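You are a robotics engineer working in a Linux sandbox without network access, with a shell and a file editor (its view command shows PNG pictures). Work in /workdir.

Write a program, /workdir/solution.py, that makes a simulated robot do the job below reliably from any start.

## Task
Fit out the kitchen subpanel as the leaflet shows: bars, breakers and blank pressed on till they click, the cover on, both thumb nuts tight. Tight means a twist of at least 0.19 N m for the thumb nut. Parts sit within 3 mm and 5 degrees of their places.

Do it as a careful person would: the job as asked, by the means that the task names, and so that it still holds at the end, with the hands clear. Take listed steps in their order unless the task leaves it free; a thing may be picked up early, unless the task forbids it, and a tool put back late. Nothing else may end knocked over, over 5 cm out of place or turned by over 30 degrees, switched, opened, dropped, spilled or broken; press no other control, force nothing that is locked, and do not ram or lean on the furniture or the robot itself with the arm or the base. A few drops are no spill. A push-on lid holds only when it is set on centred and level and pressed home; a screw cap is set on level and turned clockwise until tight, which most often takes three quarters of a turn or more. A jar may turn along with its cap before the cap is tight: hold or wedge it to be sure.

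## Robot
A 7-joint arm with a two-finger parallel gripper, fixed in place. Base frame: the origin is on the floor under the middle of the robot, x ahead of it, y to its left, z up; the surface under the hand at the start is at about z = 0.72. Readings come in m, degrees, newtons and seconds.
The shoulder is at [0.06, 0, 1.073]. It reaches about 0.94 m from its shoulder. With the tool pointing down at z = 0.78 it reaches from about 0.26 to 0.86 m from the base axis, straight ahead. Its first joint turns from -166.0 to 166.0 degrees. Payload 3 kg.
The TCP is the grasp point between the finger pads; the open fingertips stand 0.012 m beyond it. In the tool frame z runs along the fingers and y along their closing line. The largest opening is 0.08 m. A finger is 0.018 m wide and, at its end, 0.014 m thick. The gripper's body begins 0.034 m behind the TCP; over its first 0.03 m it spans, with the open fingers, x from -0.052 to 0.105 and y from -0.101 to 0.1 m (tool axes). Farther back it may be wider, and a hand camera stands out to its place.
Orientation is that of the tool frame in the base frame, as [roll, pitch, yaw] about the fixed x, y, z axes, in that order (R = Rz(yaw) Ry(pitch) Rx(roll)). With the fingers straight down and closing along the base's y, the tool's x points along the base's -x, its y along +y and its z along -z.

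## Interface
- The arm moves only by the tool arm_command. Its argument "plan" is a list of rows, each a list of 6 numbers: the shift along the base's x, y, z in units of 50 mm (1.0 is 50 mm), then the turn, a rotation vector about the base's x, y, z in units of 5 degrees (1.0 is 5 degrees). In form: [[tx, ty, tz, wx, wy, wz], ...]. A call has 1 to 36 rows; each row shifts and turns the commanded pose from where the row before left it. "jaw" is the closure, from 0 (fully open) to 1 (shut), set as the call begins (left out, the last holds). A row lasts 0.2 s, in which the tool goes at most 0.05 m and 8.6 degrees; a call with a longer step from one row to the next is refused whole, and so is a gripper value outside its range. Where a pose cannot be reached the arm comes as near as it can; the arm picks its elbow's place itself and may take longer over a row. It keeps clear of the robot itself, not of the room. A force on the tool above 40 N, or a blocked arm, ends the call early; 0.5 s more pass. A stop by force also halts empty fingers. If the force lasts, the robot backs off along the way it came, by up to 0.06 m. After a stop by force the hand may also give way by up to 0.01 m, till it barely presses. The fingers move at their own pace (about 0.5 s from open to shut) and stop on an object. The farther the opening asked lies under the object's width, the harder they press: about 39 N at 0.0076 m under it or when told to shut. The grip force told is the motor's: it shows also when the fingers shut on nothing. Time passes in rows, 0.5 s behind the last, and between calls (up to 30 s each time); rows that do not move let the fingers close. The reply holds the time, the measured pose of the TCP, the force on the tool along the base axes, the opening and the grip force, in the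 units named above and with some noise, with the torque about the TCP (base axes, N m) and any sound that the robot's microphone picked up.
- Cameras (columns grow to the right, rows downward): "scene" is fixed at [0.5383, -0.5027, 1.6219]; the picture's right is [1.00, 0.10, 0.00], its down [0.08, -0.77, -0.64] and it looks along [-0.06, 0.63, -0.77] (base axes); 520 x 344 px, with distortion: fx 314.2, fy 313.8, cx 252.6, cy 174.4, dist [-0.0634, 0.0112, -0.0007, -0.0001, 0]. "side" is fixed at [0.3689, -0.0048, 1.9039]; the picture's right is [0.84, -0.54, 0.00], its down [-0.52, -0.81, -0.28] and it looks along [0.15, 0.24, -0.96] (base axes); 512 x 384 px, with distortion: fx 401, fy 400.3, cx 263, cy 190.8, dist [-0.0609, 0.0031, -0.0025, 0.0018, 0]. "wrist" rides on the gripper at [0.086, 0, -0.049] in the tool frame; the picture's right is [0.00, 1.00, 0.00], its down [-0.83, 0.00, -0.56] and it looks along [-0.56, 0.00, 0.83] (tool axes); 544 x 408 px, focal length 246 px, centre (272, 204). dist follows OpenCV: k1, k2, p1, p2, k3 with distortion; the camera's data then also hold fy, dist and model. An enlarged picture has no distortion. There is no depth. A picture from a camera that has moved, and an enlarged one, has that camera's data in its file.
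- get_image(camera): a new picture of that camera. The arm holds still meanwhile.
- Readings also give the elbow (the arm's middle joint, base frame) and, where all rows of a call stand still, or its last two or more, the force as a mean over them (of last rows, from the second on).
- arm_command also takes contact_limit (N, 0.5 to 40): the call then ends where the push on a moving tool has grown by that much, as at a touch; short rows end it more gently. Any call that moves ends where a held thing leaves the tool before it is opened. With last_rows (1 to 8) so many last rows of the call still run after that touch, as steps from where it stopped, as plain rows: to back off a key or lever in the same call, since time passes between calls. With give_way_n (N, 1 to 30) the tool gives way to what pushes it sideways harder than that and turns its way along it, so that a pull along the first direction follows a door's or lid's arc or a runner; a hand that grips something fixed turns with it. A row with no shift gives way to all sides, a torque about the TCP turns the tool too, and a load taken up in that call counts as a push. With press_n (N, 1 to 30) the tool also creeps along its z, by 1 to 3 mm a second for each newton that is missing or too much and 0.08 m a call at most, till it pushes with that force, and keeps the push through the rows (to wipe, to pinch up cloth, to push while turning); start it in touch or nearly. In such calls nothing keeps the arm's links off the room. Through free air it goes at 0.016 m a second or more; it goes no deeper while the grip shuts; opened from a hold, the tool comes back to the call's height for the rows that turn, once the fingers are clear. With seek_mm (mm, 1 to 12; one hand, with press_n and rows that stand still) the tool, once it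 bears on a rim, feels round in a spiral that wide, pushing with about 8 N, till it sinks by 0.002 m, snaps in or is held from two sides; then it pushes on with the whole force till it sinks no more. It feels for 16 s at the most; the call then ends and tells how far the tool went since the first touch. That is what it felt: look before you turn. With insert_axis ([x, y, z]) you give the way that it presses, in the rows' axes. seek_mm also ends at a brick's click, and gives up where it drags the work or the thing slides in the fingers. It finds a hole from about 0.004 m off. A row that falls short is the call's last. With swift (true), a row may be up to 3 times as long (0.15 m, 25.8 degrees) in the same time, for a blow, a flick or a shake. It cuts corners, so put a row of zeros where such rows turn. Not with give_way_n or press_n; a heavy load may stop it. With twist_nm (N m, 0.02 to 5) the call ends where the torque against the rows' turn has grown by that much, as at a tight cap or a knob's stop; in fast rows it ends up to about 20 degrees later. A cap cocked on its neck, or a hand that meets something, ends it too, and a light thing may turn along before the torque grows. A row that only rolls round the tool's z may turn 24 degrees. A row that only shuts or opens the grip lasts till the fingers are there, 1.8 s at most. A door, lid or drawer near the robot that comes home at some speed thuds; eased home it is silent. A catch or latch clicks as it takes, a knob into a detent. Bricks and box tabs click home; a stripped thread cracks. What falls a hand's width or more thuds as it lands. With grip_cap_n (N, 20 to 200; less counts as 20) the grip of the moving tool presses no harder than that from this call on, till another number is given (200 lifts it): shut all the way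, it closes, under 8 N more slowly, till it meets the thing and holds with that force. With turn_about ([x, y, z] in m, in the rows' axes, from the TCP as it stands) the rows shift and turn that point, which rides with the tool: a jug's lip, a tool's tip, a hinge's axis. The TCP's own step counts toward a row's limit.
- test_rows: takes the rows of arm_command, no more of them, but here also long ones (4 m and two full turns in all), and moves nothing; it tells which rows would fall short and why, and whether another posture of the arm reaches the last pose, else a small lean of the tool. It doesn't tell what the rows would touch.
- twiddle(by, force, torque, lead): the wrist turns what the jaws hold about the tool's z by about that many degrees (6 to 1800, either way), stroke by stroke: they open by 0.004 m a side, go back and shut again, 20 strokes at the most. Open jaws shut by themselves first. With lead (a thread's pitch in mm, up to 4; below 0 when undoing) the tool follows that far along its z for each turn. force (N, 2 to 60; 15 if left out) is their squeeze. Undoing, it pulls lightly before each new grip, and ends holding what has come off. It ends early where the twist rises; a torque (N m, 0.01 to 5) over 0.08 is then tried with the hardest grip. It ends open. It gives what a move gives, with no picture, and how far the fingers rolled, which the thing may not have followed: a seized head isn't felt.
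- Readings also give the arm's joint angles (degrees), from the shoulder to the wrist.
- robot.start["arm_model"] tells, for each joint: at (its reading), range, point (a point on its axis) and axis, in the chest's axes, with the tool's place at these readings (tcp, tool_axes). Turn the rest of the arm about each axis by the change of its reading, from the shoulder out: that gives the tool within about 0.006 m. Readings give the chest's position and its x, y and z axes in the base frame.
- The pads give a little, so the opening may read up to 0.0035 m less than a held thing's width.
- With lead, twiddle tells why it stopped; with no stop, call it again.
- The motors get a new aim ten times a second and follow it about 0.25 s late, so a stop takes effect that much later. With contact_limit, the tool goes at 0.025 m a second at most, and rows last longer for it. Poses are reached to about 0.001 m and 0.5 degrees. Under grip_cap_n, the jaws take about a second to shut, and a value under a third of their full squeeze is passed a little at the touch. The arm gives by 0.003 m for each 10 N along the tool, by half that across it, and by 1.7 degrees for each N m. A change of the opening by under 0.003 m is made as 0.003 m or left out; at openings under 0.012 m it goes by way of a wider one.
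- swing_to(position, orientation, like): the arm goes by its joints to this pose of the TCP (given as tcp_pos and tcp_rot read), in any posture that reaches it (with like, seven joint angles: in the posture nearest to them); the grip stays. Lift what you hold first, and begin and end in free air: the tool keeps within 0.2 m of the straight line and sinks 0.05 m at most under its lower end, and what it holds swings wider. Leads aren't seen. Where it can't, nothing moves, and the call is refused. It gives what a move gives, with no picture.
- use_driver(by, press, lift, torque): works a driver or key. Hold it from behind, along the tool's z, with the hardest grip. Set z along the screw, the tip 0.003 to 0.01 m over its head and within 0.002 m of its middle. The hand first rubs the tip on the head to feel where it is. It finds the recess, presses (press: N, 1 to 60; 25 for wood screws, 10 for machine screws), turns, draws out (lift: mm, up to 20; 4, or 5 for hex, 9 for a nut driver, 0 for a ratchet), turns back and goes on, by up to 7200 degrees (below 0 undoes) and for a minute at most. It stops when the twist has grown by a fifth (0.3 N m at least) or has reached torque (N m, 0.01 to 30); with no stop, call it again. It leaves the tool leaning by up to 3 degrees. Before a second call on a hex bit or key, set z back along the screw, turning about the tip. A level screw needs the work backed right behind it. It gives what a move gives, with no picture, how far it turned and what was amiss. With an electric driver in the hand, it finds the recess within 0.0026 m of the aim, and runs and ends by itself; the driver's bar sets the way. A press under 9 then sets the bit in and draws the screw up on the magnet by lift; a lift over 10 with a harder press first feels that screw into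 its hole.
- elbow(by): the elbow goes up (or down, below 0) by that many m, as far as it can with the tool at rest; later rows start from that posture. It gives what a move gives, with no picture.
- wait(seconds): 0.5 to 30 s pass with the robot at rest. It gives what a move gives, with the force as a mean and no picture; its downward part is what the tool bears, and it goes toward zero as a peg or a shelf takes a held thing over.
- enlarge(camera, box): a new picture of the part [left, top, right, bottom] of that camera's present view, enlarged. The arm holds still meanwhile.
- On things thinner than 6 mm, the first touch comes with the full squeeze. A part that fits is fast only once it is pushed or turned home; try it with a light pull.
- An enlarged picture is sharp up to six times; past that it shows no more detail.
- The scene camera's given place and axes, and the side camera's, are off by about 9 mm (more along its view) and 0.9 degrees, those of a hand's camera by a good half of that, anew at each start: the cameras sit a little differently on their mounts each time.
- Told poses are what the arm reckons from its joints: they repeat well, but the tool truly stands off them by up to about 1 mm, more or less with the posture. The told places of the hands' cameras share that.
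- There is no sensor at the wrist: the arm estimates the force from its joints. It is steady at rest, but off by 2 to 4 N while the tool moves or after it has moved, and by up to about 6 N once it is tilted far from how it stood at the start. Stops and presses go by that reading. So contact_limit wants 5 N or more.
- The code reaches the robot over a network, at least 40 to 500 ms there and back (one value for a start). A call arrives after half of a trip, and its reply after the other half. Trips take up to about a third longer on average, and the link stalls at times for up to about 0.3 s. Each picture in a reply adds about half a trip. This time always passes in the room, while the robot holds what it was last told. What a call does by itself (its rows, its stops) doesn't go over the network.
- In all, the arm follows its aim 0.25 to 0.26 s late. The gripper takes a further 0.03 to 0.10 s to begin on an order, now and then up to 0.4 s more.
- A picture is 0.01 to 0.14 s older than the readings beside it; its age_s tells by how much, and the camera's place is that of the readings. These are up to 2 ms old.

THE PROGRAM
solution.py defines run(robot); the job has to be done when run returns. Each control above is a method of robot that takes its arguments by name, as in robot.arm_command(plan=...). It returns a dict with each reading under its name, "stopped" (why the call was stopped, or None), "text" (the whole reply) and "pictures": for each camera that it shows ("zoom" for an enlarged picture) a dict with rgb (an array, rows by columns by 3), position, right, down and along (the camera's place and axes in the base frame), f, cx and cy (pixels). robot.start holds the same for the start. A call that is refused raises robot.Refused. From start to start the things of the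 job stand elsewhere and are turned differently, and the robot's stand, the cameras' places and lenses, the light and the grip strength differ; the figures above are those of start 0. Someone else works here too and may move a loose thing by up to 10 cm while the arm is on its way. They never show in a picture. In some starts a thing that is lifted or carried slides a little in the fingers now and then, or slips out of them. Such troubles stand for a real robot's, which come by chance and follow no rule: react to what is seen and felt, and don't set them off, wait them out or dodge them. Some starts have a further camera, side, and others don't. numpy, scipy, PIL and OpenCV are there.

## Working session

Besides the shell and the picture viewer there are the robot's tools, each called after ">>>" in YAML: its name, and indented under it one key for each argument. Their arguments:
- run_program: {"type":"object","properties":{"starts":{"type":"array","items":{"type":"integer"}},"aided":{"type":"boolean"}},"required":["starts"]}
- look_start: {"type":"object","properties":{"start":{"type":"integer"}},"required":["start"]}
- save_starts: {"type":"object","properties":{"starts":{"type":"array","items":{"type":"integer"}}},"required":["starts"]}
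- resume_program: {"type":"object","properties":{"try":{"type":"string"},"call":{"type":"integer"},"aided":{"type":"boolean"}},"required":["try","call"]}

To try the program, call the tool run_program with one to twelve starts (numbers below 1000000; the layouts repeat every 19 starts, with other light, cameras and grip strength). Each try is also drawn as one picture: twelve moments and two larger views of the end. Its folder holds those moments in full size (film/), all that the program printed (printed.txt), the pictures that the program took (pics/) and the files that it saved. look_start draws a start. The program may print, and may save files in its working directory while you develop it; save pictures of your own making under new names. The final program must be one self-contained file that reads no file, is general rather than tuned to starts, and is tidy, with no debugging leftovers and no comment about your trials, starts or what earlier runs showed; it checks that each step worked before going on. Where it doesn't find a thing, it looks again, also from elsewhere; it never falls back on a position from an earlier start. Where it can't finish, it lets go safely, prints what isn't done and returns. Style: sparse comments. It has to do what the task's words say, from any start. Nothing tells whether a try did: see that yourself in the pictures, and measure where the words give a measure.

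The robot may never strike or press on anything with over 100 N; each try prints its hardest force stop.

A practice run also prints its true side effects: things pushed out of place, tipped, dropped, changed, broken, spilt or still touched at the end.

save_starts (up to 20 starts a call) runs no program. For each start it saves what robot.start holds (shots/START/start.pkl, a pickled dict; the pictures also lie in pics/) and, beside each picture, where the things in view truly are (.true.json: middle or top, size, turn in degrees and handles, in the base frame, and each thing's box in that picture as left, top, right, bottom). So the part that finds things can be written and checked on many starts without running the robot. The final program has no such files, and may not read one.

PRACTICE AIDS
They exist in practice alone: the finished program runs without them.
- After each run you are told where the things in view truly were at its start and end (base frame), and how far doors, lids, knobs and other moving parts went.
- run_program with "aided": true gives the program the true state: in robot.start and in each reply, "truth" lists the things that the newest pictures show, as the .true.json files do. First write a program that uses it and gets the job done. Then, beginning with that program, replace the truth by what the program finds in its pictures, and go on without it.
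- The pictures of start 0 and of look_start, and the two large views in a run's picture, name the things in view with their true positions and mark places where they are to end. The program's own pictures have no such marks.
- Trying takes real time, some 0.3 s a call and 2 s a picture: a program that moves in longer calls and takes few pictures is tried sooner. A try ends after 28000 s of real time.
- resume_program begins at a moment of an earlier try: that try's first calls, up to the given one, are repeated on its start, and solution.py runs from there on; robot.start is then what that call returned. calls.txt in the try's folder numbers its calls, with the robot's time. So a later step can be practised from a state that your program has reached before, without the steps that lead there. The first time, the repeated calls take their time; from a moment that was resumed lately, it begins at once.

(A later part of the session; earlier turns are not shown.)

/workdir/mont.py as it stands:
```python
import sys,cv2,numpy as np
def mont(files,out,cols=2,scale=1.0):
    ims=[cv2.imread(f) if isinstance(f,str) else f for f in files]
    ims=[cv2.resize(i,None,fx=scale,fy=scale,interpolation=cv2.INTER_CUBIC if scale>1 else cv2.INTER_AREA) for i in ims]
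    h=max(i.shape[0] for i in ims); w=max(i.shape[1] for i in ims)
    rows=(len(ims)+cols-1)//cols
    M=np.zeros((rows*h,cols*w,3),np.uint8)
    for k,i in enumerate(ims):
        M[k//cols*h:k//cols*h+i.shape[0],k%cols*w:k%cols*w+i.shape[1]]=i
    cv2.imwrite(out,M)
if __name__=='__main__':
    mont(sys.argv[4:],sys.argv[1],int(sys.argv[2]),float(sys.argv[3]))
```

```bash
cd /workdir && ls && wc -l src/* && cat src/a_geom.py
```

```text
cal0.pkl
devlib.py
devvis.py
dims.py
dims2.py
exp1.py
exp2.py
exp3.py
exp4.py
mont.py
pics
runs
shots
show.py
solution.py
src
start0
t_seek.py
tri.py
tri2.py
v
  191 src/a_geom.py
   89 src/b_models.py
  133 src/c_fit.py
  147 src/d_seek.py
  560 total
import itertools

import cv2
import numpy as np
from scipy.spatial import ConvexHull
from scipy.spatial.transform import Rotation

MM = 1e-3
EX, EY, EZ = np.eye(3)


# ---------------------------------------------------------------- poses

def unit(v):
    return v / np.linalg.norm(v, axis=-1, keepdims=True)


def shift(x=0.0, y=0.0, z=0.0):
    T = np.eye(4)
    T[:3, 3] = x, y, z
    return T


def spin(axis, degrees):
    x, y, z = axis
    K = np.array([[0, -z, y], [z, 0, -x], [-y, x, 0]])
    a = np.radians(degrees)
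    T = np.eye(4)
    T[:3, :3] += np.sin(a) * K + (1 - np.cos(a)) * K @ K
    return T


def frame(R, p):
    T = np.eye(4)
    T[:3, :3], T[:3, 3] = R, p
    return T


def inv(T):
    return frame(T[:3, :3].T, -T[:3, :3].T @ T[:3, 3])


def apply(T, points):
    return np.asarray(points) @ T[:3, :3].T + T[:3, 3]


def twist(v):
    return frame(Rotation.from_rotvec(v[3:]).as_matrix(), v[:3])


def untwist(T):
    return np.r_[T[:3, 3], Rotation.from_matrix(T[:3, :3]).as_rotvec()]


def apart(A, B):
    """Distance (m) and angle (degrees) between two poses."""
    d = untwist(inv(A) @ B)
    return np.linalg.norm(d[:3]), np.degrees(np.linalg.norm(d[3:]))


def heading(v):
    return np.degrees(np.arctan2(v[1], v[0]))


def wrap(degrees, period=360):
    return (degrees + period / 2) % period - period / 2


def raised(T, dz):
    return shift(z=dz) @ T


DOWN = spin(EY, 180)


# ---------------------------------------------------------------- shapes

class Solid:
    """A convex body; its corners are given in mm."""

    def __init__(self, corners, tone=None, outlined=True):
        self.corners = np.array(corners, float) * MM
        self.tone, self.outlined = tone, outlined
        planes = ConvexHull(self.corners).equations
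        self.planes = planes[np.sort(np.unique(planes.round(5) + 0.0, axis=0, return_index=True)[1])]
        self.touch = abs(self.corners @ self.planes[:, :3].T + self.planes[:, 3]) < 1e-6
        self.lo, self.hi = self.corners.min(0), self.corners.max(0)

    def edges(self):
        for i, j in itertools.combinations(range(len(self.corners)), 2):
            faces = np.flatnonzero(self.touch[i] & self.touch[j])
            if len(faces) == 2:
                yield self.corners[i], self.corners[j], *self.planes[faces, :3]

    def surface(self, spacing):
        """Points spread over the faces, with their normals."""
        for plane, on in zip(self.planes, self.touch.T):
            face, n = self.corners[on], plane[:3]
            u = unit(np.cross(n, np.eye(3)[np.argmin(abs(n))]))
            axes = np.array([u, np.cross(n, u)])
            flat = face @ axes.T
            grids = []
            for lo, hi in zip(flat.min(0), flat.max(0)):
                count = max(1, round((hi - lo) / spacing))
                grids.append(lo + (np.arange(count) + 0.5) * (hi - lo) / count)
            if np.ptp(flat, axis=0).min() > 2.5 * MM:
                points = np.array(list(itertools.product(*grids))) @ axes - plane[3] * n
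                for p in points[self.depth(points) < 1e-6]:
                    yield p, n

    def depth(self, points):
        """Roughly the distance from the body; negative inside."""
        return (points @ self.planes[:, :3].T + self.planes[:, 3]).max(-1)

    def hides(self, points, eye, grow):
        height = points @ self.planes[:, :3].T + self.planes[:, 3] - grow
        rate = (eye - points) @ self.planes[:, :3].T
        t = -height / np.where(abs(rate) < 1e-12, 1e-12, rate)
        entry = np.where(rate < 0, t, 0).max(-1).clip(0)
        leave = np.where(rate >= 0, t, 1).min(-1).clip(None, 1)
        return entry < leave


def span(v):
    return (-v, v) if np.isscalar(v) else v


def box(x, y, z, tone=None, outlined=True):
    return Solid(list(itertools.product(span(x), span(y), span(z))), tone, outlined)


def taper(levels, tone=None, outlined=True):
    """A body through rectangles (x, y, z) stacked along z."""
    return Solid([(a, b, z) for x, y, z in levels for a in span(x) for b in span(y)], tone, outlined)


def circle(x, y, z, radius, sides=12):
    a = np.arange(sides) * 2 * np.pi / sides
    return np.c_[x + radius * np.cos(a), y + radius * np.sin(a), np.full(sides, z)]


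def prism(x, y, z, radius, tone=None, outlined=True, sides=12):
    return Solid(np.vstack([circle(x, y, h, radius, sides) for h in z]), tone, outlined)


def rectangle(x, y, z):
    (x0, x1), (y0, y1) = span(x), span(y)
    return np.array([[x0, y0, z], [x1, y0, z], [x1, y1, z], [x0, y1, z]])


class Shape:
    """Solids and flat outlines (mm, anticlockwise seen from outside), sampled for fitting to pictures."""

    def __init__(self, solids, marks=(), step=2.0, patch=8.0):
        self.solids = solids
        lines = [e for s in solids if s.outlined for e in s.edges()]
        for mark in marks:
            mark = np.array(mark, float) * MM
            n = unit(np.cross(mark[1] - mark[0], mark[2] - mark[1]))
            lines += [(a, b, n, -n) for a, b in zip(mark, np.roll(mark, -1, 0))]
        rows = [np.zeros((0, 12))]
        for a, b, n1, n2 in lines:
            count = max(1, round(np.linalg.norm(b - a) / (step * MM)))
            t = (np.arange(count)[:, None] + 0.5) / count
            rows.append(np.c_[a + t * (b - a), np.tile(np.r_[unit(b - a), n1, n2], (count, 1))])
        self.points, self.tangents, self.left, self.right = np.hsplit(np.vstack(rows), 4)
        self.is_mark = (self.left * self.right).sum(1) < -0.999
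        spots = [(p, n, s.tone) for s in solids if s.tone is not None for p, n in s.surface(patch * MM)]
        self.spots, self.normals, self.tones = (np.array([s[i] for s in spots]) for i in range(3))
        self.corners = np.vstack([s.corners for s in solids])
        self.lo, self.hi = self.corners.min(0), self.corners.max(0)
        self.centre = (self.lo + self.hi) / 2
        self.radius = np.linalg.norm(self.hi - self.lo) / 2

    def hides(self, points, eye, grow=-0.2 * MM):
        hidden = np.zeros(len(points), bool)
        for solid in self.solids:
            hidden |= solid.hides(points, eye, grow)
        return hidden

    def depth(self, points):
        return np.min([s.depth(points) for s in self.solids], 0)

    def outline(self, eye):
        """Which edge points can be seen from eye."""
        ray = unit(eye - self.points)
        a, b = (ray * self.left).sum(1), (ray * self.right).sum(1)
        sharp = (self.left * self.right).sum(1) < 0.3
        shown = np.where(self.is_mark, a > 0.15, (a * b < 0) | (sharp & (np.minimum(a, b) > 0.15)))
        index = np.flatnonzero(shown)
        return index[~self.hides(self.points[index], eye)]
```

```bash
cd /workdir && cat src/b_models.py src/c_fit.py
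```

```text
# ---------------------------------------------------------------- the things, in mm

WOOD, DARK, RED, BLUE, GREEN, YELLOW, COPPER, BRASS, WHITE, GREY = range(10)
PITCH, FLOOR, BED, RIM, SHEET, STUD, PINS = 25.8, 13.5, 18.5, 66.0, 2.0, 138.0, 72.0
BENCH = np.array([[-0.65, -0.20], [0.65, 0.50]])
UPRIGHT = np.eye(4)


class Kind:
    """A sort of part: its shape, the tone to seek it by and the ways it can lie."""

    def __init__(self, name, shape, tone, rests, period=360, blur=6.0, bulk=None):
        self.name, self.shape, self.tone, self.period, self.blur = name, shape, tone, period, blur * MM
        self.bulk = Shape(bulk, step=5) if bulk else shape
        self.rests = [raised(R, -apply(R, shape.corners)[:, 2].min()) for R in rests]


def breaker(name, tone, half):
    nose = taper([(half, 22, 44), (half, 22, 58.5), (half - 1.4, 20.6, 60)], tone)
    toggle = box(half - 7.9, (-7.6, -1.4), (59, 68.4), DARK)
    screws = [circle(x, -30.3, 46.3, 3.2) for x in ([0] if half < 20 else [-PITCH / 2, PITCH / 2])]
    shape = Shape([box(half - 0.1, 37.8, (0.1, 45.4), DARK), nose, toggle], screws, step=1.5, patch=7)
    rests = [UPRIGHT, spin(EY, 90), spin(EY, -90)]
    return Kind(name, shape, tone, rests)


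def bar(name, base, metal):
    marks = [circle(x, 0, 0, 3.6)[::-1] for x in (-40, 40)]
    for x in np.arange(-4, 5) * 11:
        hole = circle(x, 14, 5.8, 1.9, 8)[:, [0, 2, 1]]
        marks += [hole[::-1], hole * [1, -1, 1], circle(x, 0, 22, 3.2, 8)]
    shape = Shape([box(54.8, 7.75, (0, 9), base), box(51.7, 5.8, (8, 20.7), metal)], marks, step=1.5, patch=7)
    return Kind(name, shape, base, [UPRIGHT, spin(EX, 99.6)], blur=4)


def cover():
    sheet = [box(155, y, (0, SHEET), GREY, False) for y in ((-110, -23.8), (23.8, 110))]
    sheet += [box(x, 23.8, (0, SHEET), GREY, False) for x in ((-155, -117.3), (117.3, 155))]
    labels = [box(60, (y - 6.5, y + 6.5), (1, SHEET + 0.3), YELLOW) for y in (-84.6, 84.6)]
    handles = [box(40.9, (y - 4.3, y + 4.3), (23, 35.2), DARK) for y in (-50, 50)]
    posts = [prism(x, y, (1, 24), 4, outlined=False, sides=6) for x in (-34, 34) for y in (-50, 50)]
    marks = [rectangle(154.8, 109.8, SHEET), rectangle(117.3, 23.8, SHEET)]
    marks += [circle(x, 0, SHEET, 4) for x in (-STUD, STUD)]
    return Kind('cover', Shape(sheet + labels + handles + posts, marks, step=3, patch=16), YELLOW, [UPRIGHT], 180)


def panel():
    walls = [box(155, y, (FLOOR, RIM), GREY, False) for y in ((-110, -106), (106, 110))]
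    walls += [box(x, 110, (FLOOR, RIM), GREY, False) for x in ((-155, -151), (151, 155))]
    floor = [box(167, 122, (0, 9), None, False), box(155, 110, (9, FLOOR), GREY, False)]
    bed = [box(121.2, 43.7, (FLOOR, BED), DARK, False), box(116.3, (13.6, 26.4), (BED - 1, BED + 0.8), COPPER, False)]
    rails = [box(121.2, y, (FLOOR, 22.5), None, False) for y in ((-43.7, -39.5), (39.5, 43.7))]
    slots = np.arange(-4, 5) * PITCH
    stabs = [box((x - 0.6, x + 0.6), (13.5, 26.5), (BED, 28), None, False) for x in slots]
    labels = [box((x - 7.1, x + 7.1), (-58.1, -43.9), (FLOOR - 1, FLOOR + 0.25), WHITE, False) for x in slots]
    posts = [prism(x, 0, (FLOOR, RIM - 1), 7) for x in (-STUD, STUD)]
    studs = [prism(x, 0, (RIM - 2, 78), 2.9) for x in (-STUD, STUD)]
    pins = [prism(x, y, (FLOOR, 20.3), 3, sides=8) for x in (-40, 40) for y in (-PINS, PINS)]
    marks = [rectangle(154.9, 109.9, RIM), rectangle(151, 106, RIM), rectangle(116.3, (13.6, 26.4), BED + 0.8)]
    marks += [rectangle((x - 7.1, x + 7.1), (-58.1, -43.9), FLOOR + 0.25) for x in slots]
    solids = walls + floor + bed + rails + stabs + labels + posts + studs + pins
    bulk = walls + floor + [box(121.2, 43.7, (FLOOR, BED))] + [box((x - 7, x + 7), 7, (0, 78.5)) for x in (-STUD, STUD)]
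    return Kind('panel', Shape(solids, marks, step=3, patch=22), COPPER, [UPRIGHT], blur=45, bulk=bulk)


def leaflet():
    face = [(x, y, z) for x in (-210, 210) for y, z in ((0, 0), (143, 265), (147, 263), (5, 0))]
    prop = [(x, y, z) for x in (-205, 205) for y, z in ((6, 0), (100, 172), (185, 0))]
    return Kind('leaflet', Shape([Solid(face, WHITE), Solid(prop, None, False)], step=8, patch=40), WHITE, [UPRIGHT], blur=60)


PANEL, LEAFLET, COVER = panel(), leaflet(), cover()
GROUND_BAR, NEUTRAL_BAR = bar('ground bar', GREEN, COPPER), bar('neutral bar', WHITE, GREY)
DOUBLE = breaker('double breaker', GREEN, 25.3)
RED_BREAKER, BLUE_BREAKER, YELLOW_BREAKER = (
    breaker(name + ' breaker', tone, 12.4) for name, tone in (('red', RED), ('blue', BLUE), ('yellow', YELLOW)))
NUT = Kind('thumb nut', Shape([prism(0, 0, (0, 16), 13.5, BRASS)], [circle(0, 0, 16, 3.2)], step=1.2, patch=5),
           BRASS, [UPRIGHT], 30)
BLANK = Kind('blank', Shape([box(10.8, 22.4, (0, 4.5), DARK), box(11.8, 27.8, (4, 6.5), DARK),
                             box(4.9, 16.7, (6, 23.3), DARK)], step=1.2, patch=6), DARK, [UPRIGHT], 180)
BARS, BREAKERS = (GROUND_BAR, NEUTRAL_BAR), (DOUBLE, RED_BREAKER, BLUE_BREAKER, YELLOW_BREAKER)

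FINGER = Shape([box(9.5, (0, 14.5), (-8, 12)), taper([(10, (4, 16), -8), (11, (8, 27), -24), (11, (0, 27), -40)])])


def fingers(tool, gap):
    return [(FINGER, tool @ spin(EZ, a) @ shift(y=gap / 2)) for a in (0, 180)]


# ---------------------------------------------------------------- pictures

class View:
    """A picture of the wrist camera. The mount's correction is shared by all views."""

    def __init__(self, picture, tool, gap, mount):
        self.rgb = np.asarray(picture['rgb'], np.float32)
        self.smooth = cv2.GaussianBlur(np.sqrt(self.rgb + 8) * 16, (0, 0), 0.8)
        self.f, self.middle = picture['f'], np.array([picture['cx'], picture['cy']]) - 0.5
        axes = np.c_[picture['right'], picture['down'], picture['along']]
        self.told = frame(Rotation.from_matrix(axes).as_matrix(), picture['position'])
        self.tool, self.gap, self.mount = tool, gap, mount
        self.size = np.array(self.rgb.shape[1::-1])
        self.maps = None

    @property
    def pose(self):
        return self.told @ self.mount

    def pixels(self, local):
        return self.f * local[..., :2] / local[..., 2:].clip(1e-3) + self.middle

    def project(self, points):
        return self.pixels(apply(inv(self.pose), points))

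    def inside(self, uv, margin=0):
        return ((uv > margin) & (uv < self.size - 1 - margin)).all(-1)

    def on_plane(self, uv, z):
        pose = self.pose
        rays = np.c_[(np.atleast_2d(uv) - self.middle) / self.f, np.ones(np.size(uv) // 2)] @ pose[:3, :3].T
        return pose[:3, 3] + rays * ((z - pose[2, 3]) / rays[:, 2:].clip(None, -1e-3))

    def blocked(self, points, others):
        """Which of the points lie behind the fingers or behind one of others, given as (shape, pose)."""
        eye = self.pose[:3, 3]
        hidden = np.zeros(len(points), bool)
        if len(points):
            rays = unit(points - eye)
            for shape, T in list(others) + fingers(self.tool, self.gap):
                to = apply(T, shape.centre) - eye
                near = np.linalg.norm(np.cross(rays, to), axis=1) < shape.radius + 2 * MM
                if near.any():
                    back = inv(T)
                    hidden[near] |= shape.hides(apply(back, points[near]), apply(back, eye), 0.8 * MM)
        return hidden


def sample(image, uv):
    flat = uv.reshape(-1, uv.shape[-2], 2).astype(np.float32)
    out = cv2.remap(image, flat, None, cv2.INTER_LINEAR, borderMode=cv2.BORDER_REPLICATE)
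    return out.reshape(uv.shape[:-1] + image.shape[2:])


class Edges:
    """The edges of a shape that one view shows, and where they are found in it."""

    def __init__(self, view, shape, T, others):
        self.view, self.shape = view, shape
        index = shape.outline(apply(inv(T), view.pose[:3, 3]))
        world = apply(T, shape.points[index])
        keep = view.inside(view.project(world), 4)
        keep[keep] = ~view.blocked(world[keep], others)
        self.index = index[keep]

    def search(self, T, reach):
        """Looks across each edge, as far as reach (m), for the strongest step."""
        view = self.view
        M = inv(view.pose) @ T
        local = apply(M, self.shape.points[self.index])
        uv = view.pixels(local)
        along = view.pixels(local + self.shape.tangents[self.index] @ M[:3, :3].T * 1e-4) - uv
        self.scale = view.f / local[:, 2]
        lengthwise = np.linalg.norm(along, axis=1) / (1e-4 * self.scale)
        along = unit(along + 1e-12)
        self.normal = along[:, ::-1] * [1, -1]
        pixels = max(reach * np.median(self.scale), 1.5)
        steps = np.arange(-np.ceil(pixels) - 2, np.ceil(pixels) + 3)
        grid = uv[:, None] + steps[:, None] * self.normal[:, None]
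        profile = sum(sample(view.smooth, grid + k * along[:, None]) for k in (-1.5, 0, 1.5)) / 3
        slope = np.linalg.norm(profile[:, 2:] - profile[:, :-2], axis=2) / 2
        mid = slope[:, 1:-1]
        peaks = (mid >= slope[:, :-2]) & (mid > slope[:, 2:])
        merit = peaks * np.sqrt(mid) * np.exp(-0.5 * (steps[2:-2] / (0.7 * pixels)) ** 2)
        k, rows = merit.argmax(1) + 1, np.arange(len(uv))
        a, b, c = slope[rows, k - 1], slope[rows, k], slope[rows, k + 1]
        offset = steps[k + 1] + (0.5 * (a - c) / np.minimum(a - 2 * b + c, -1e-6)).clip(-0.5, 0.5)
        self.found = uv + offset[:, None] * self.normal
        self.weight = (merit.max(1) > 0) * (lengthwise > 0.25) * ((b - 1.5) / 8).clip(0, 1)
        self.sigma = max(0.3 * pixels, 0.5)

    def equations(self, T):
        """Misfits (pixels) and their rates by a twist of the shape and by one of the camera."""
        M = inv(self.view.pose) @ T
        points = self.shape.points[self.index]
        local = apply(M, points)
        misfit = ((self.found - self.view.pixels(local)) * self.normal).sum(1)
        pull = np.c_[self.normal, -(self.normal * local[:, :2]).sum(1) / local[:, 2]] * (self.view.f / local[:, 2:])
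        own = pull @ M[:3, :3]
        weight = self.weight / (1 + (misfit / self.sigma) ** 2) ** 2 / self.sigma ** 2
        return misfit, weight, np.c_[own, np.cross(points, own)], -np.c_[pull, np.cross(local, pull)]

    def agreement(self, T):
        """Per point, how well an edge of the picture lies on the model's."""
        misfit = self.equations(T)[0]
        return (self.weight > 0.1) * (abs(misfit) < np.maximum(0.9, 0.45 * MM * self.scale))


def slack(xy, z, tilt, yaw):
    """How far (mm, degrees) a pose may be off along and about the base's axes."""
    return np.r_[np.array([xy, xy, z]) * MM, np.radians([tilt, tilt, yaw])]


def fit(views, shape, T, loose, reaches=(4, 2, 1, 0.6), others=(), axes=np.eye(3)):
    """Moves the shape onto the edges in the views. Gives the pose and the share of edge points that agree."""
    start, edges = T, []
    basis = np.kron(np.eye(2), axes.T @ T[:3, :3])
    prior = basis.T @ np.diag(loose ** -2.0) @ basis * 20
    for reach in reaches:
        edges = [e for e in (Edges(v, shape, T, others) for v in views) if len(e.index) > 8]
        for _ in range(2):
            for e in edges:
                e.search(T, reach * MM)
            for _ in range(2):
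                H, g = prior.copy(), -prior @ untwist(inv(start) @ T)
                for e in edges:
                    misfit, weight, J, _ = e.equations(T)
                    H += J.T @ (J * weight[:, None])
                    g += J.T @ (weight * misfit)
                T = T @ twist(np.linalg.solve(H, g))
    return T, np.concatenate([e.agreement(T) for e in edges]).mean() if edges else 0.0
```

```bash
cd /workdir && cat src/d_seek.py devlib.py devvis.py t_seek.py exp3.py
```

```text
# ---------------------------------------------------------------- finding things by their tones

def ramp(v, zero, one):
    return ((v - zero) / (one - zero)).clip(0, 1)


def bench_colour(pixels):
    """The colour of the bench top among the pixels, to undo the camera's cast and brightness."""
    r, g, b = pixels.T
    warmth = (r - b) / (r + 1)
    woody = (r > g) & (g > b) & (r > 70) & (warmth < 0.6)
    return np.median(pixels[woody & (warmth > np.percentile(warmth[woody], 60))], 0)


def tone_maps(rgb, wood):
    """Per pixel, how much it looks like each tone."""
    rgb = cv2.GaussianBlur(rgb, (0, 0), 0.6)
    gain = np.float32([1.0, 0.83, 0.62] / wood)
    glare = ramp(rgb.max(2, keepdims=True), 235, 255)
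    hue, sat, val = cv2.split(cv2.cvtColor(rgb * (gain * (1 - glare) + gain.mean() * glare), cv2.COLOR_RGB2HSV))

    def band(centre, full, none):
        return ramp(abs(wrap(hue - centre)), none, full)

    lit = ramp(val, 0.15, 0.28)
    maps = {
        WOOD: band(33, 9, 18) * ramp(sat, 0.16, 0.26) * ramp(sat, 0.62, 0.52) * ramp(val, 0.3, 0.5),
        DARK: np.maximum(ramp(val, 0.62, 0.42) * ramp(sat, 0.42, 0.26), ramp(val, 0.26, 0.16)),
        RED: band(0, 9, 17) * ramp(sat, 0.35, 0.55) * lit,
        BLUE: band(220, 20, 35) * ramp(sat, 0.25, 0.42) * lit,
        GREEN: band(128, 30, 50) * ramp(sat, 0.2, 0.35) * lit,
        YELLOW: band(50, 8, 15) * ramp(sat, 0.42, 0.58) * ramp(val, 0.3, 0.5),
        COPPER: band(20, 7, 14) * ramp(sat, 0.44, 0.58) * lit,
        BRASS: np.maximum(band(42, 11, 19) * ramp(sat, 0.52, 0.66) * lit,
                          band(54, 10, 16) * ramp(sat, 0.06, 0.15) * ramp(val, 1.1, 1.25)),
        WHITE: ramp(sat, 0.24, 0.14) * ramp(val, 0.75, 1.0),
        GREY: ramp(sat, 0.24, 0.14) * ramp(val, 0.3, 0.45)}
    return np.dstack([maps[tone] for tone in range(len(maps))])


def look_up(view, points, tones):
    uv = view.project(points)
    column, row = np.moveaxis(uv.round().astype(int).clip(0, view.size - 1), -1, 0)
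    return view.maps[row, column, tones], view.inside(uv)


def likeness(views, kind, T, others, offsets=np.zeros((1, 3)), ground=None):
    """How well the tones in the views fit a part at T, for each offset. Bare bench should show round it."""
    shape = kind.shape
    points, tones = shape.spots, shape.tones
    if ground is not None:
        corners = apply(T, shape.corners)
        ring = np.linspace(0, 2 * np.pi, 24, endpoint=False)
        out = np.c_[np.cos(ring), np.sin(ring), np.zeros(24)]
        outer = corners[(corners @ out.T).argmax(0)]
        halo = np.vstack([outer, (outer + np.roll(outer, 1, 0)) / 2]) + np.vstack([out, out]) * (4 * MM + 0.06 * shape.radius)
        halo[:, 2] = ground
        points, tones = np.vstack([points, apply(inv(T), halo)]), np.r_[tones, np.full(48, WOOD)]
    world = apply(T, points)
    groups = np.unique(tones)
    total, count = np.zeros((len(offsets), len(groups))), np.zeros((len(offsets), len(groups)))
    for view in views:
        eye = apply(inv(T), view.pose[:3, 3])
        facing = np.ones(len(points))
        facing[:len(shape.spots)] = (unit(eye - shape.spots) * shape.normals).sum(1)
        index = np.flatnonzero(facing > 0.15)
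        index = index[~shape.hides(points[index], eye, -0.05 * MM)]
        index = index[~view.blocked(world[index], others)]
        value, inside = look_up(view, world[index] + offsets[:, None], tones[index])
        member = (tones[index, None] == groups) * facing[index, None]
        total += (value * inside) @ member
        count += inside @ member
    weight = np.where(groups == WOOD, 0.6, 1.0)
    return (total / (count + 1.5)) @ weight / weight.sum()


def anchors(view, kind, others, ground):
    """Places at which the view shows much of the kind's tone, with their strength."""
    scale = view.f / max(view.pose[2, 3] - ground, 0.05)
    sigma = kind.blur * scale
    shrink = max(1.0, sigma / 2)
    tone = cv2.resize(view.maps[..., kind.tone], None, fx=1 / shrink, fy=1 / shrink, interpolation=cv2.INTER_AREA)
    tone = cv2.GaussianBlur(tone, (0, 0), sigma / shrink, borderType=cv2.BORDER_CONSTANT)
    floor = 0.03 if kind is PANEL else 0.25
    rows, columns = np.nonzero((tone >= cv2.dilate(tone, np.ones((7, 7)))) & (tone > floor))
    height = np.median(kind.shape.spots[kind.shape.tones == kind.tone, 2])
    places = view.on_plane((np.c_[columns, rows] + 0.5) * shrink - 0.5, ground + (height if len(kind.rests) == 1 else 0.02))
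    free = ~view.blocked(places, others)
    return list(zip(tone[rows, columns][free], [view] * free.sum(), places[free]))


def settle(views, kind, T, others, ground, reaches):
    """Fits a part that rests on a level surface; gives how well it fits (0 to 1) and its pose."""
    T, agreement = fit(views, kind.shape, T, slack(10, 1, 0.3, 10), reaches, others)
    return 0.65 * likeness(views, kind, T, others, ground=ground)[0] + 0.35 * agreement, T


def showing(views, place, others, count):
    """The views that show a place largest."""
    place = np.array([place])
    good = [v for v in views if v.inside(v.project(place), 10)[0] and not v.blocked(place + [0, 0, 0.01], others)[0]]
    return sorted(good, key=lambda v: np.linalg.norm(place - v.pose[:3, 3]) ** 2 / v.f)[:count]


def poses_near(views, kind, place, others, ground, rests):
    """The best poses of a part whose tone shows at place."""
    shape = kind.shape
    stride = shape.radius / 14 if shape.radius > 0.1 else 4 * MM
    steps = np.arange(-4, 5) * stride
    offsets = np.array([(x, y, 0) for x in steps for y in steps])
    coloured = shape.spots[shape.tones == kind.tone]
    hubs = [coloured[coloured[:, 1] > 0].mean(0) if kind is COVER else coloured.mean(0)]
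    period = 360 if kind is COVER else kind.period
    trials = []
    for rest, yaw, hub in itertools.product(rests, np.arange(0, period, 6 if shape.radius > 0.1 else 12), hubs):
        T = raised(spin(EZ, yaw) @ rest, ground)
        T[:2, 3] += place[:2] - apply(T, hub)[:2]
        scores = likeness(views[:2], kind, T, others, offsets, ground)
        trials.append((scores.max(), shift(*offsets[scores.argmax()]) @ T))
    trials.sort(key=lambda trial: -trial[0])
    chosen = []
    for score, T in trials:
        if score > max(0.35, trials[0][0] - 0.12) and len(chosen) < 4 and all(apart(T, U)[1] > 20 for U in chosen):
            chosen.append(T)
    reaches = (16, 10, 6, 4, 2, 1) if shape.radius > 0.1 else (5, 3, 2, 1)
    return [settle(views, kind, T, others, ground, reaches) for T in chosen]


def seek(views, kind, others, ground, wanted=1, allowed=lambda place: True, rests=None):
    """Up to wanted parts of a kind in the views, as (score, pose), best first."""
    leads = sorted((a for v in views for a in anchors(v, kind, others, ground) if allowed(a[2])), key=lambda a: -a[0])
    tried, found = [], []
    for _, view, place in leads:
        if len(tried) >= 6 + 4 * wanted:
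            break
        if all(np.linalg.norm(place - p) > max(0.012, kind.shape.radius / 3) for p in tried):
            tried.append(place)
            best = [view] + [v for v in showing(views, place, others, 3) if v is not view][:2]
            found += poses_near(best, kind, place, others, ground, rests or kind.rests)
    chosen = []
    for score, T in sorted(found, key=lambda f: -f[0]):
        centre = apply(T, kind.shape.centre)
        if score > 0.5 and all(np.linalg.norm(centre - apply(U, kind.shape.centre)) > 0.024 for _, U in chosen):
            chosen.append((score, T))
    return chosen[:wanted]
import numpy as np, pickle, time
from scipy.spatial.transform import Rotation as Rot
def Rm(rpy): return Rot.from_euler('xyz',rpy,degrees=True).as_matrix()
def rz(a): return Rot.from_euler('z',a,degrees=True).as_matrix()
def ry(a): return Rot.from_euler('y',a,degrees=True).as_matrix()
def rx(a): return Rot.from_euler('x',a,degrees=True).as_matrix()
DOWN=np.diag([-1.,1,-1])
class Dev:
    def __init__(s,robot):
        s.r=robot; s.last=robot.start; s.log=[]
    def pose(s): return np.array(s.last['tcp_pos']),Rm(s.last['tcp_rot'])
    def move(s,p,R=None,step=0.04,astep=8,**k):
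        p0,R0=s.pose()
        if R is None: R=R0
        d=np.array(p)-p0; w=Rot.from_matrix(R@R0.T).as_rotvec(degrees=True)
        n=int(max(1,np.ceil(np.linalg.norm(d)/step),np.ceil(np.linalg.norm(w)/astep)))
        rows=[list(d/n/0.05)+list(w/n/5)]*n
        while rows:
            s.last=s.r.arm_command(plan=rows[:36],**k); rows=rows[36:]
            if s.last['stopped']: print('STOP',s.last['stopped']); break
        p1,R1=s.pose()
        e=np.linalg.norm(p1-p)
        if e>0.003: print('short',np.round(p,4),p1,s.last['text'][-300:])
        return s.last
    def jaw(s,gap,n=3,**k):
        s.last=s.r.arm_command(plan=[[0]*6]*n,jaw=float(np.clip(1-gap/0.08,0,1)),**k); return s.last
    def shot(s,tag,box=None):
        r=s.r.get_image(camera='wrist') if box is None else s.r.enlarge(camera='wrist',box=[int(b) for b in box])
        pic=list(r['pictures'].values())[0]
        s.log.append(dict(tag=tag,pic=pic,tcp_pos=s.last['tcp_pos'],tcp_rot=s.last['tcp_rot'],gap=s.last['finger_gap'],q=s.last.get('joint angles'),truth=r.get('truth')))
        return r
    def look(s,target,dist,yaw,tilt=0):
        R=rz(yaw)@ry(tilt)@DOWN
        al=R@np.array([-0.56,0,0.83]); al/=np.linalg.norm(al)
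        p=np.array(target)-dist*al-R@np.array([0.086,0,-0.049])
        return s.move(p,R)
    def zoom(s,tag,z,c=(272,204)):
        w,h=272/z,204/z
        return s.shot(tag,[c[0]-w,c[1]-h,c[0]+w,c[1]+h])
    def save(s,name='log.pkl'): pickle.dump(s.log,open(name,'wb'))
for f in ('a_geom','b_models','c_fit','d_seek'): exec(open(f'/workdir/src/{f}.py').read())
import pickle,glob,json,time
from mont import mont
def load(run,mount=None):
    mount=np.eye(4) if mount is None else mount
    return [View(l['pic'],frame(Rotation.from_euler('xyz',l['tcp_rot'],degrees=True).as_matrix(),l['tcp_pos']),l['gap'],mount) for l in pickle.load(open(f'runs/{run}/log.pkl','rb'))]
def startview(s):
    d=pickle.load(open(f'shots/{s}/start.pkl','rb')); return View(d['pictures']['wrist'],frame(Rotation.from_euler('xyz',d['tcp_rot'],degrees=True).as_matrix(),d['tcp_pos']),0.08,np.eye(4))
PAL=np.array([[90,70,40],[0,0,0],[255,0,0],[0,80,255],[0,220,0],[255,255,0],[255,120,0],[255,0,255],[255,255,255],[140,140,140]],np.uint8)
def tonepic(v):
    m=v.maps*[.8,1,1,1,1,1.02,1,1,1.05,.9]; o=PAL[m.argmax(2)]; o[m.max(2)<0.4]=(0,160,160); return o[:,:,::-1].copy()
def draw(v,items,s=2):
    im=cv2.resize(v.rgb.astype(np.uint8)[:,:,::-1],None,fx=s,fy=s,interpolation=cv2.INTER_CUBIC)
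    for sh,T in items:
        e=Edges(v,sh,T,[])
        if len(e.index)<3: continue
        for p in v.project(apply(T,sh.points[e.index])): cv2.circle(im,tuple(((p+0.5)*s*8-4).astype(int)),5,(255,255,0),-1,cv2.LINE_AA,3)
    return im
exec(open('/workdir/devvis.py').read())
import sys
def truth(s):
    seen={}
    for c in ['side','scene','wrist']:
        for t in json.load(open(f'/workdir/shots/{s}/pics/000_{c}.true.json'))['things']: seen[(t['name'],tuple(t['centre']))]=t
    return list(seen.values())
if __name__=='__main__':
  for run in sys.argv[1:]:
    V=load(run); s=int(run.split('start')[1]); TR=truth(s%19)
    w=bench_colour(np.vstack([v.rgb.reshape(-1,3) for v in V])); print(run,w)
    for v in V: v.maps=tone_maps(v.rgb,w)
    t=time.time(); f=seek(V,PANEL,[],0.72,3); TP=f[0][1]; print('panel',[round(x[0],2) for x in f],TP[:3,3].round(3),round(heading(TP[:,0]),1),round(time.time()-t,1))
    others=[(PANEL.bulk,TP)]
    def allowed(p):
        q=apply(inv(TP),p)[:2]; return (q>BENCH[0]-.03).all() and (q<BENCH[1]+.1).all() and (abs(q)>[.15,.105]).any()
    for kind,n in [(LEAFLET,1),(COVER,1),(DOUBLE,1),(RED_BREAKER,2),(BLUE_BREAKER,2),(YELLOW_BREAKER,2),(GROUND_BAR,1),(NEUTRAL_BAR,1),(NUT,2),(BLANK,1)]:
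        t=time.time(); f=seek(V,kind,others,TP[2,3],n+1,allowed); o=[]
        for sc,T in f:
            c=apply(T,kind.shape.centre); tr=[x for x in TR if kind.name in x['name']]
            if tr:
                x=min(tr,key=lambda x:np.linalg.norm(c-x['centre'])); o.append(f"{sc:.2f} err {np.linalg.norm(c-x['centre'])*1e3:.0f} tilt {np.degrees(np.arccos(T[2,2].clip(-1,1))):.0f}/{x['tilt']}")
            else: o.append(f"{sc:.2f} {(inv(TP)@T)[:3,3].round(3)} {heading((inv(TP)@T)[:,0]):.1f}")
        print('  ',kind.name,' | '.join(o),round(time.time()-t,1))
        others+=[(kind.bulk,T) for _,T in f[:n]]
def run(robot):
    d=Dev(robot)
    p0,_=d.pose(); az0=np.degrees(np.arctan2(p0[1],p0[0]-0.06))
    azs=[-65,-33,0,33,66,98]
    if az0>15: azs=azs[::-1]
    for az in azs:
        R=rz(az)@ry(12)@DOWN
        c=np.array([0.06,0,1.22])+rz(az)@[0.42,0,0]
        p=c-R@np.array([0.086,0,-0.049])
        d.last=robot.swing_to(position=list(p),orientation=list(Rot.from_matrix(R).as_euler('xyz',degrees=True)),like=[az,-10,0,110,0,70,0])
        d.shot('az%d'%az)
    d.log[0]['start']={k:v for k,v in robot.start.items() if k!='pictures'}
    d.save()
```

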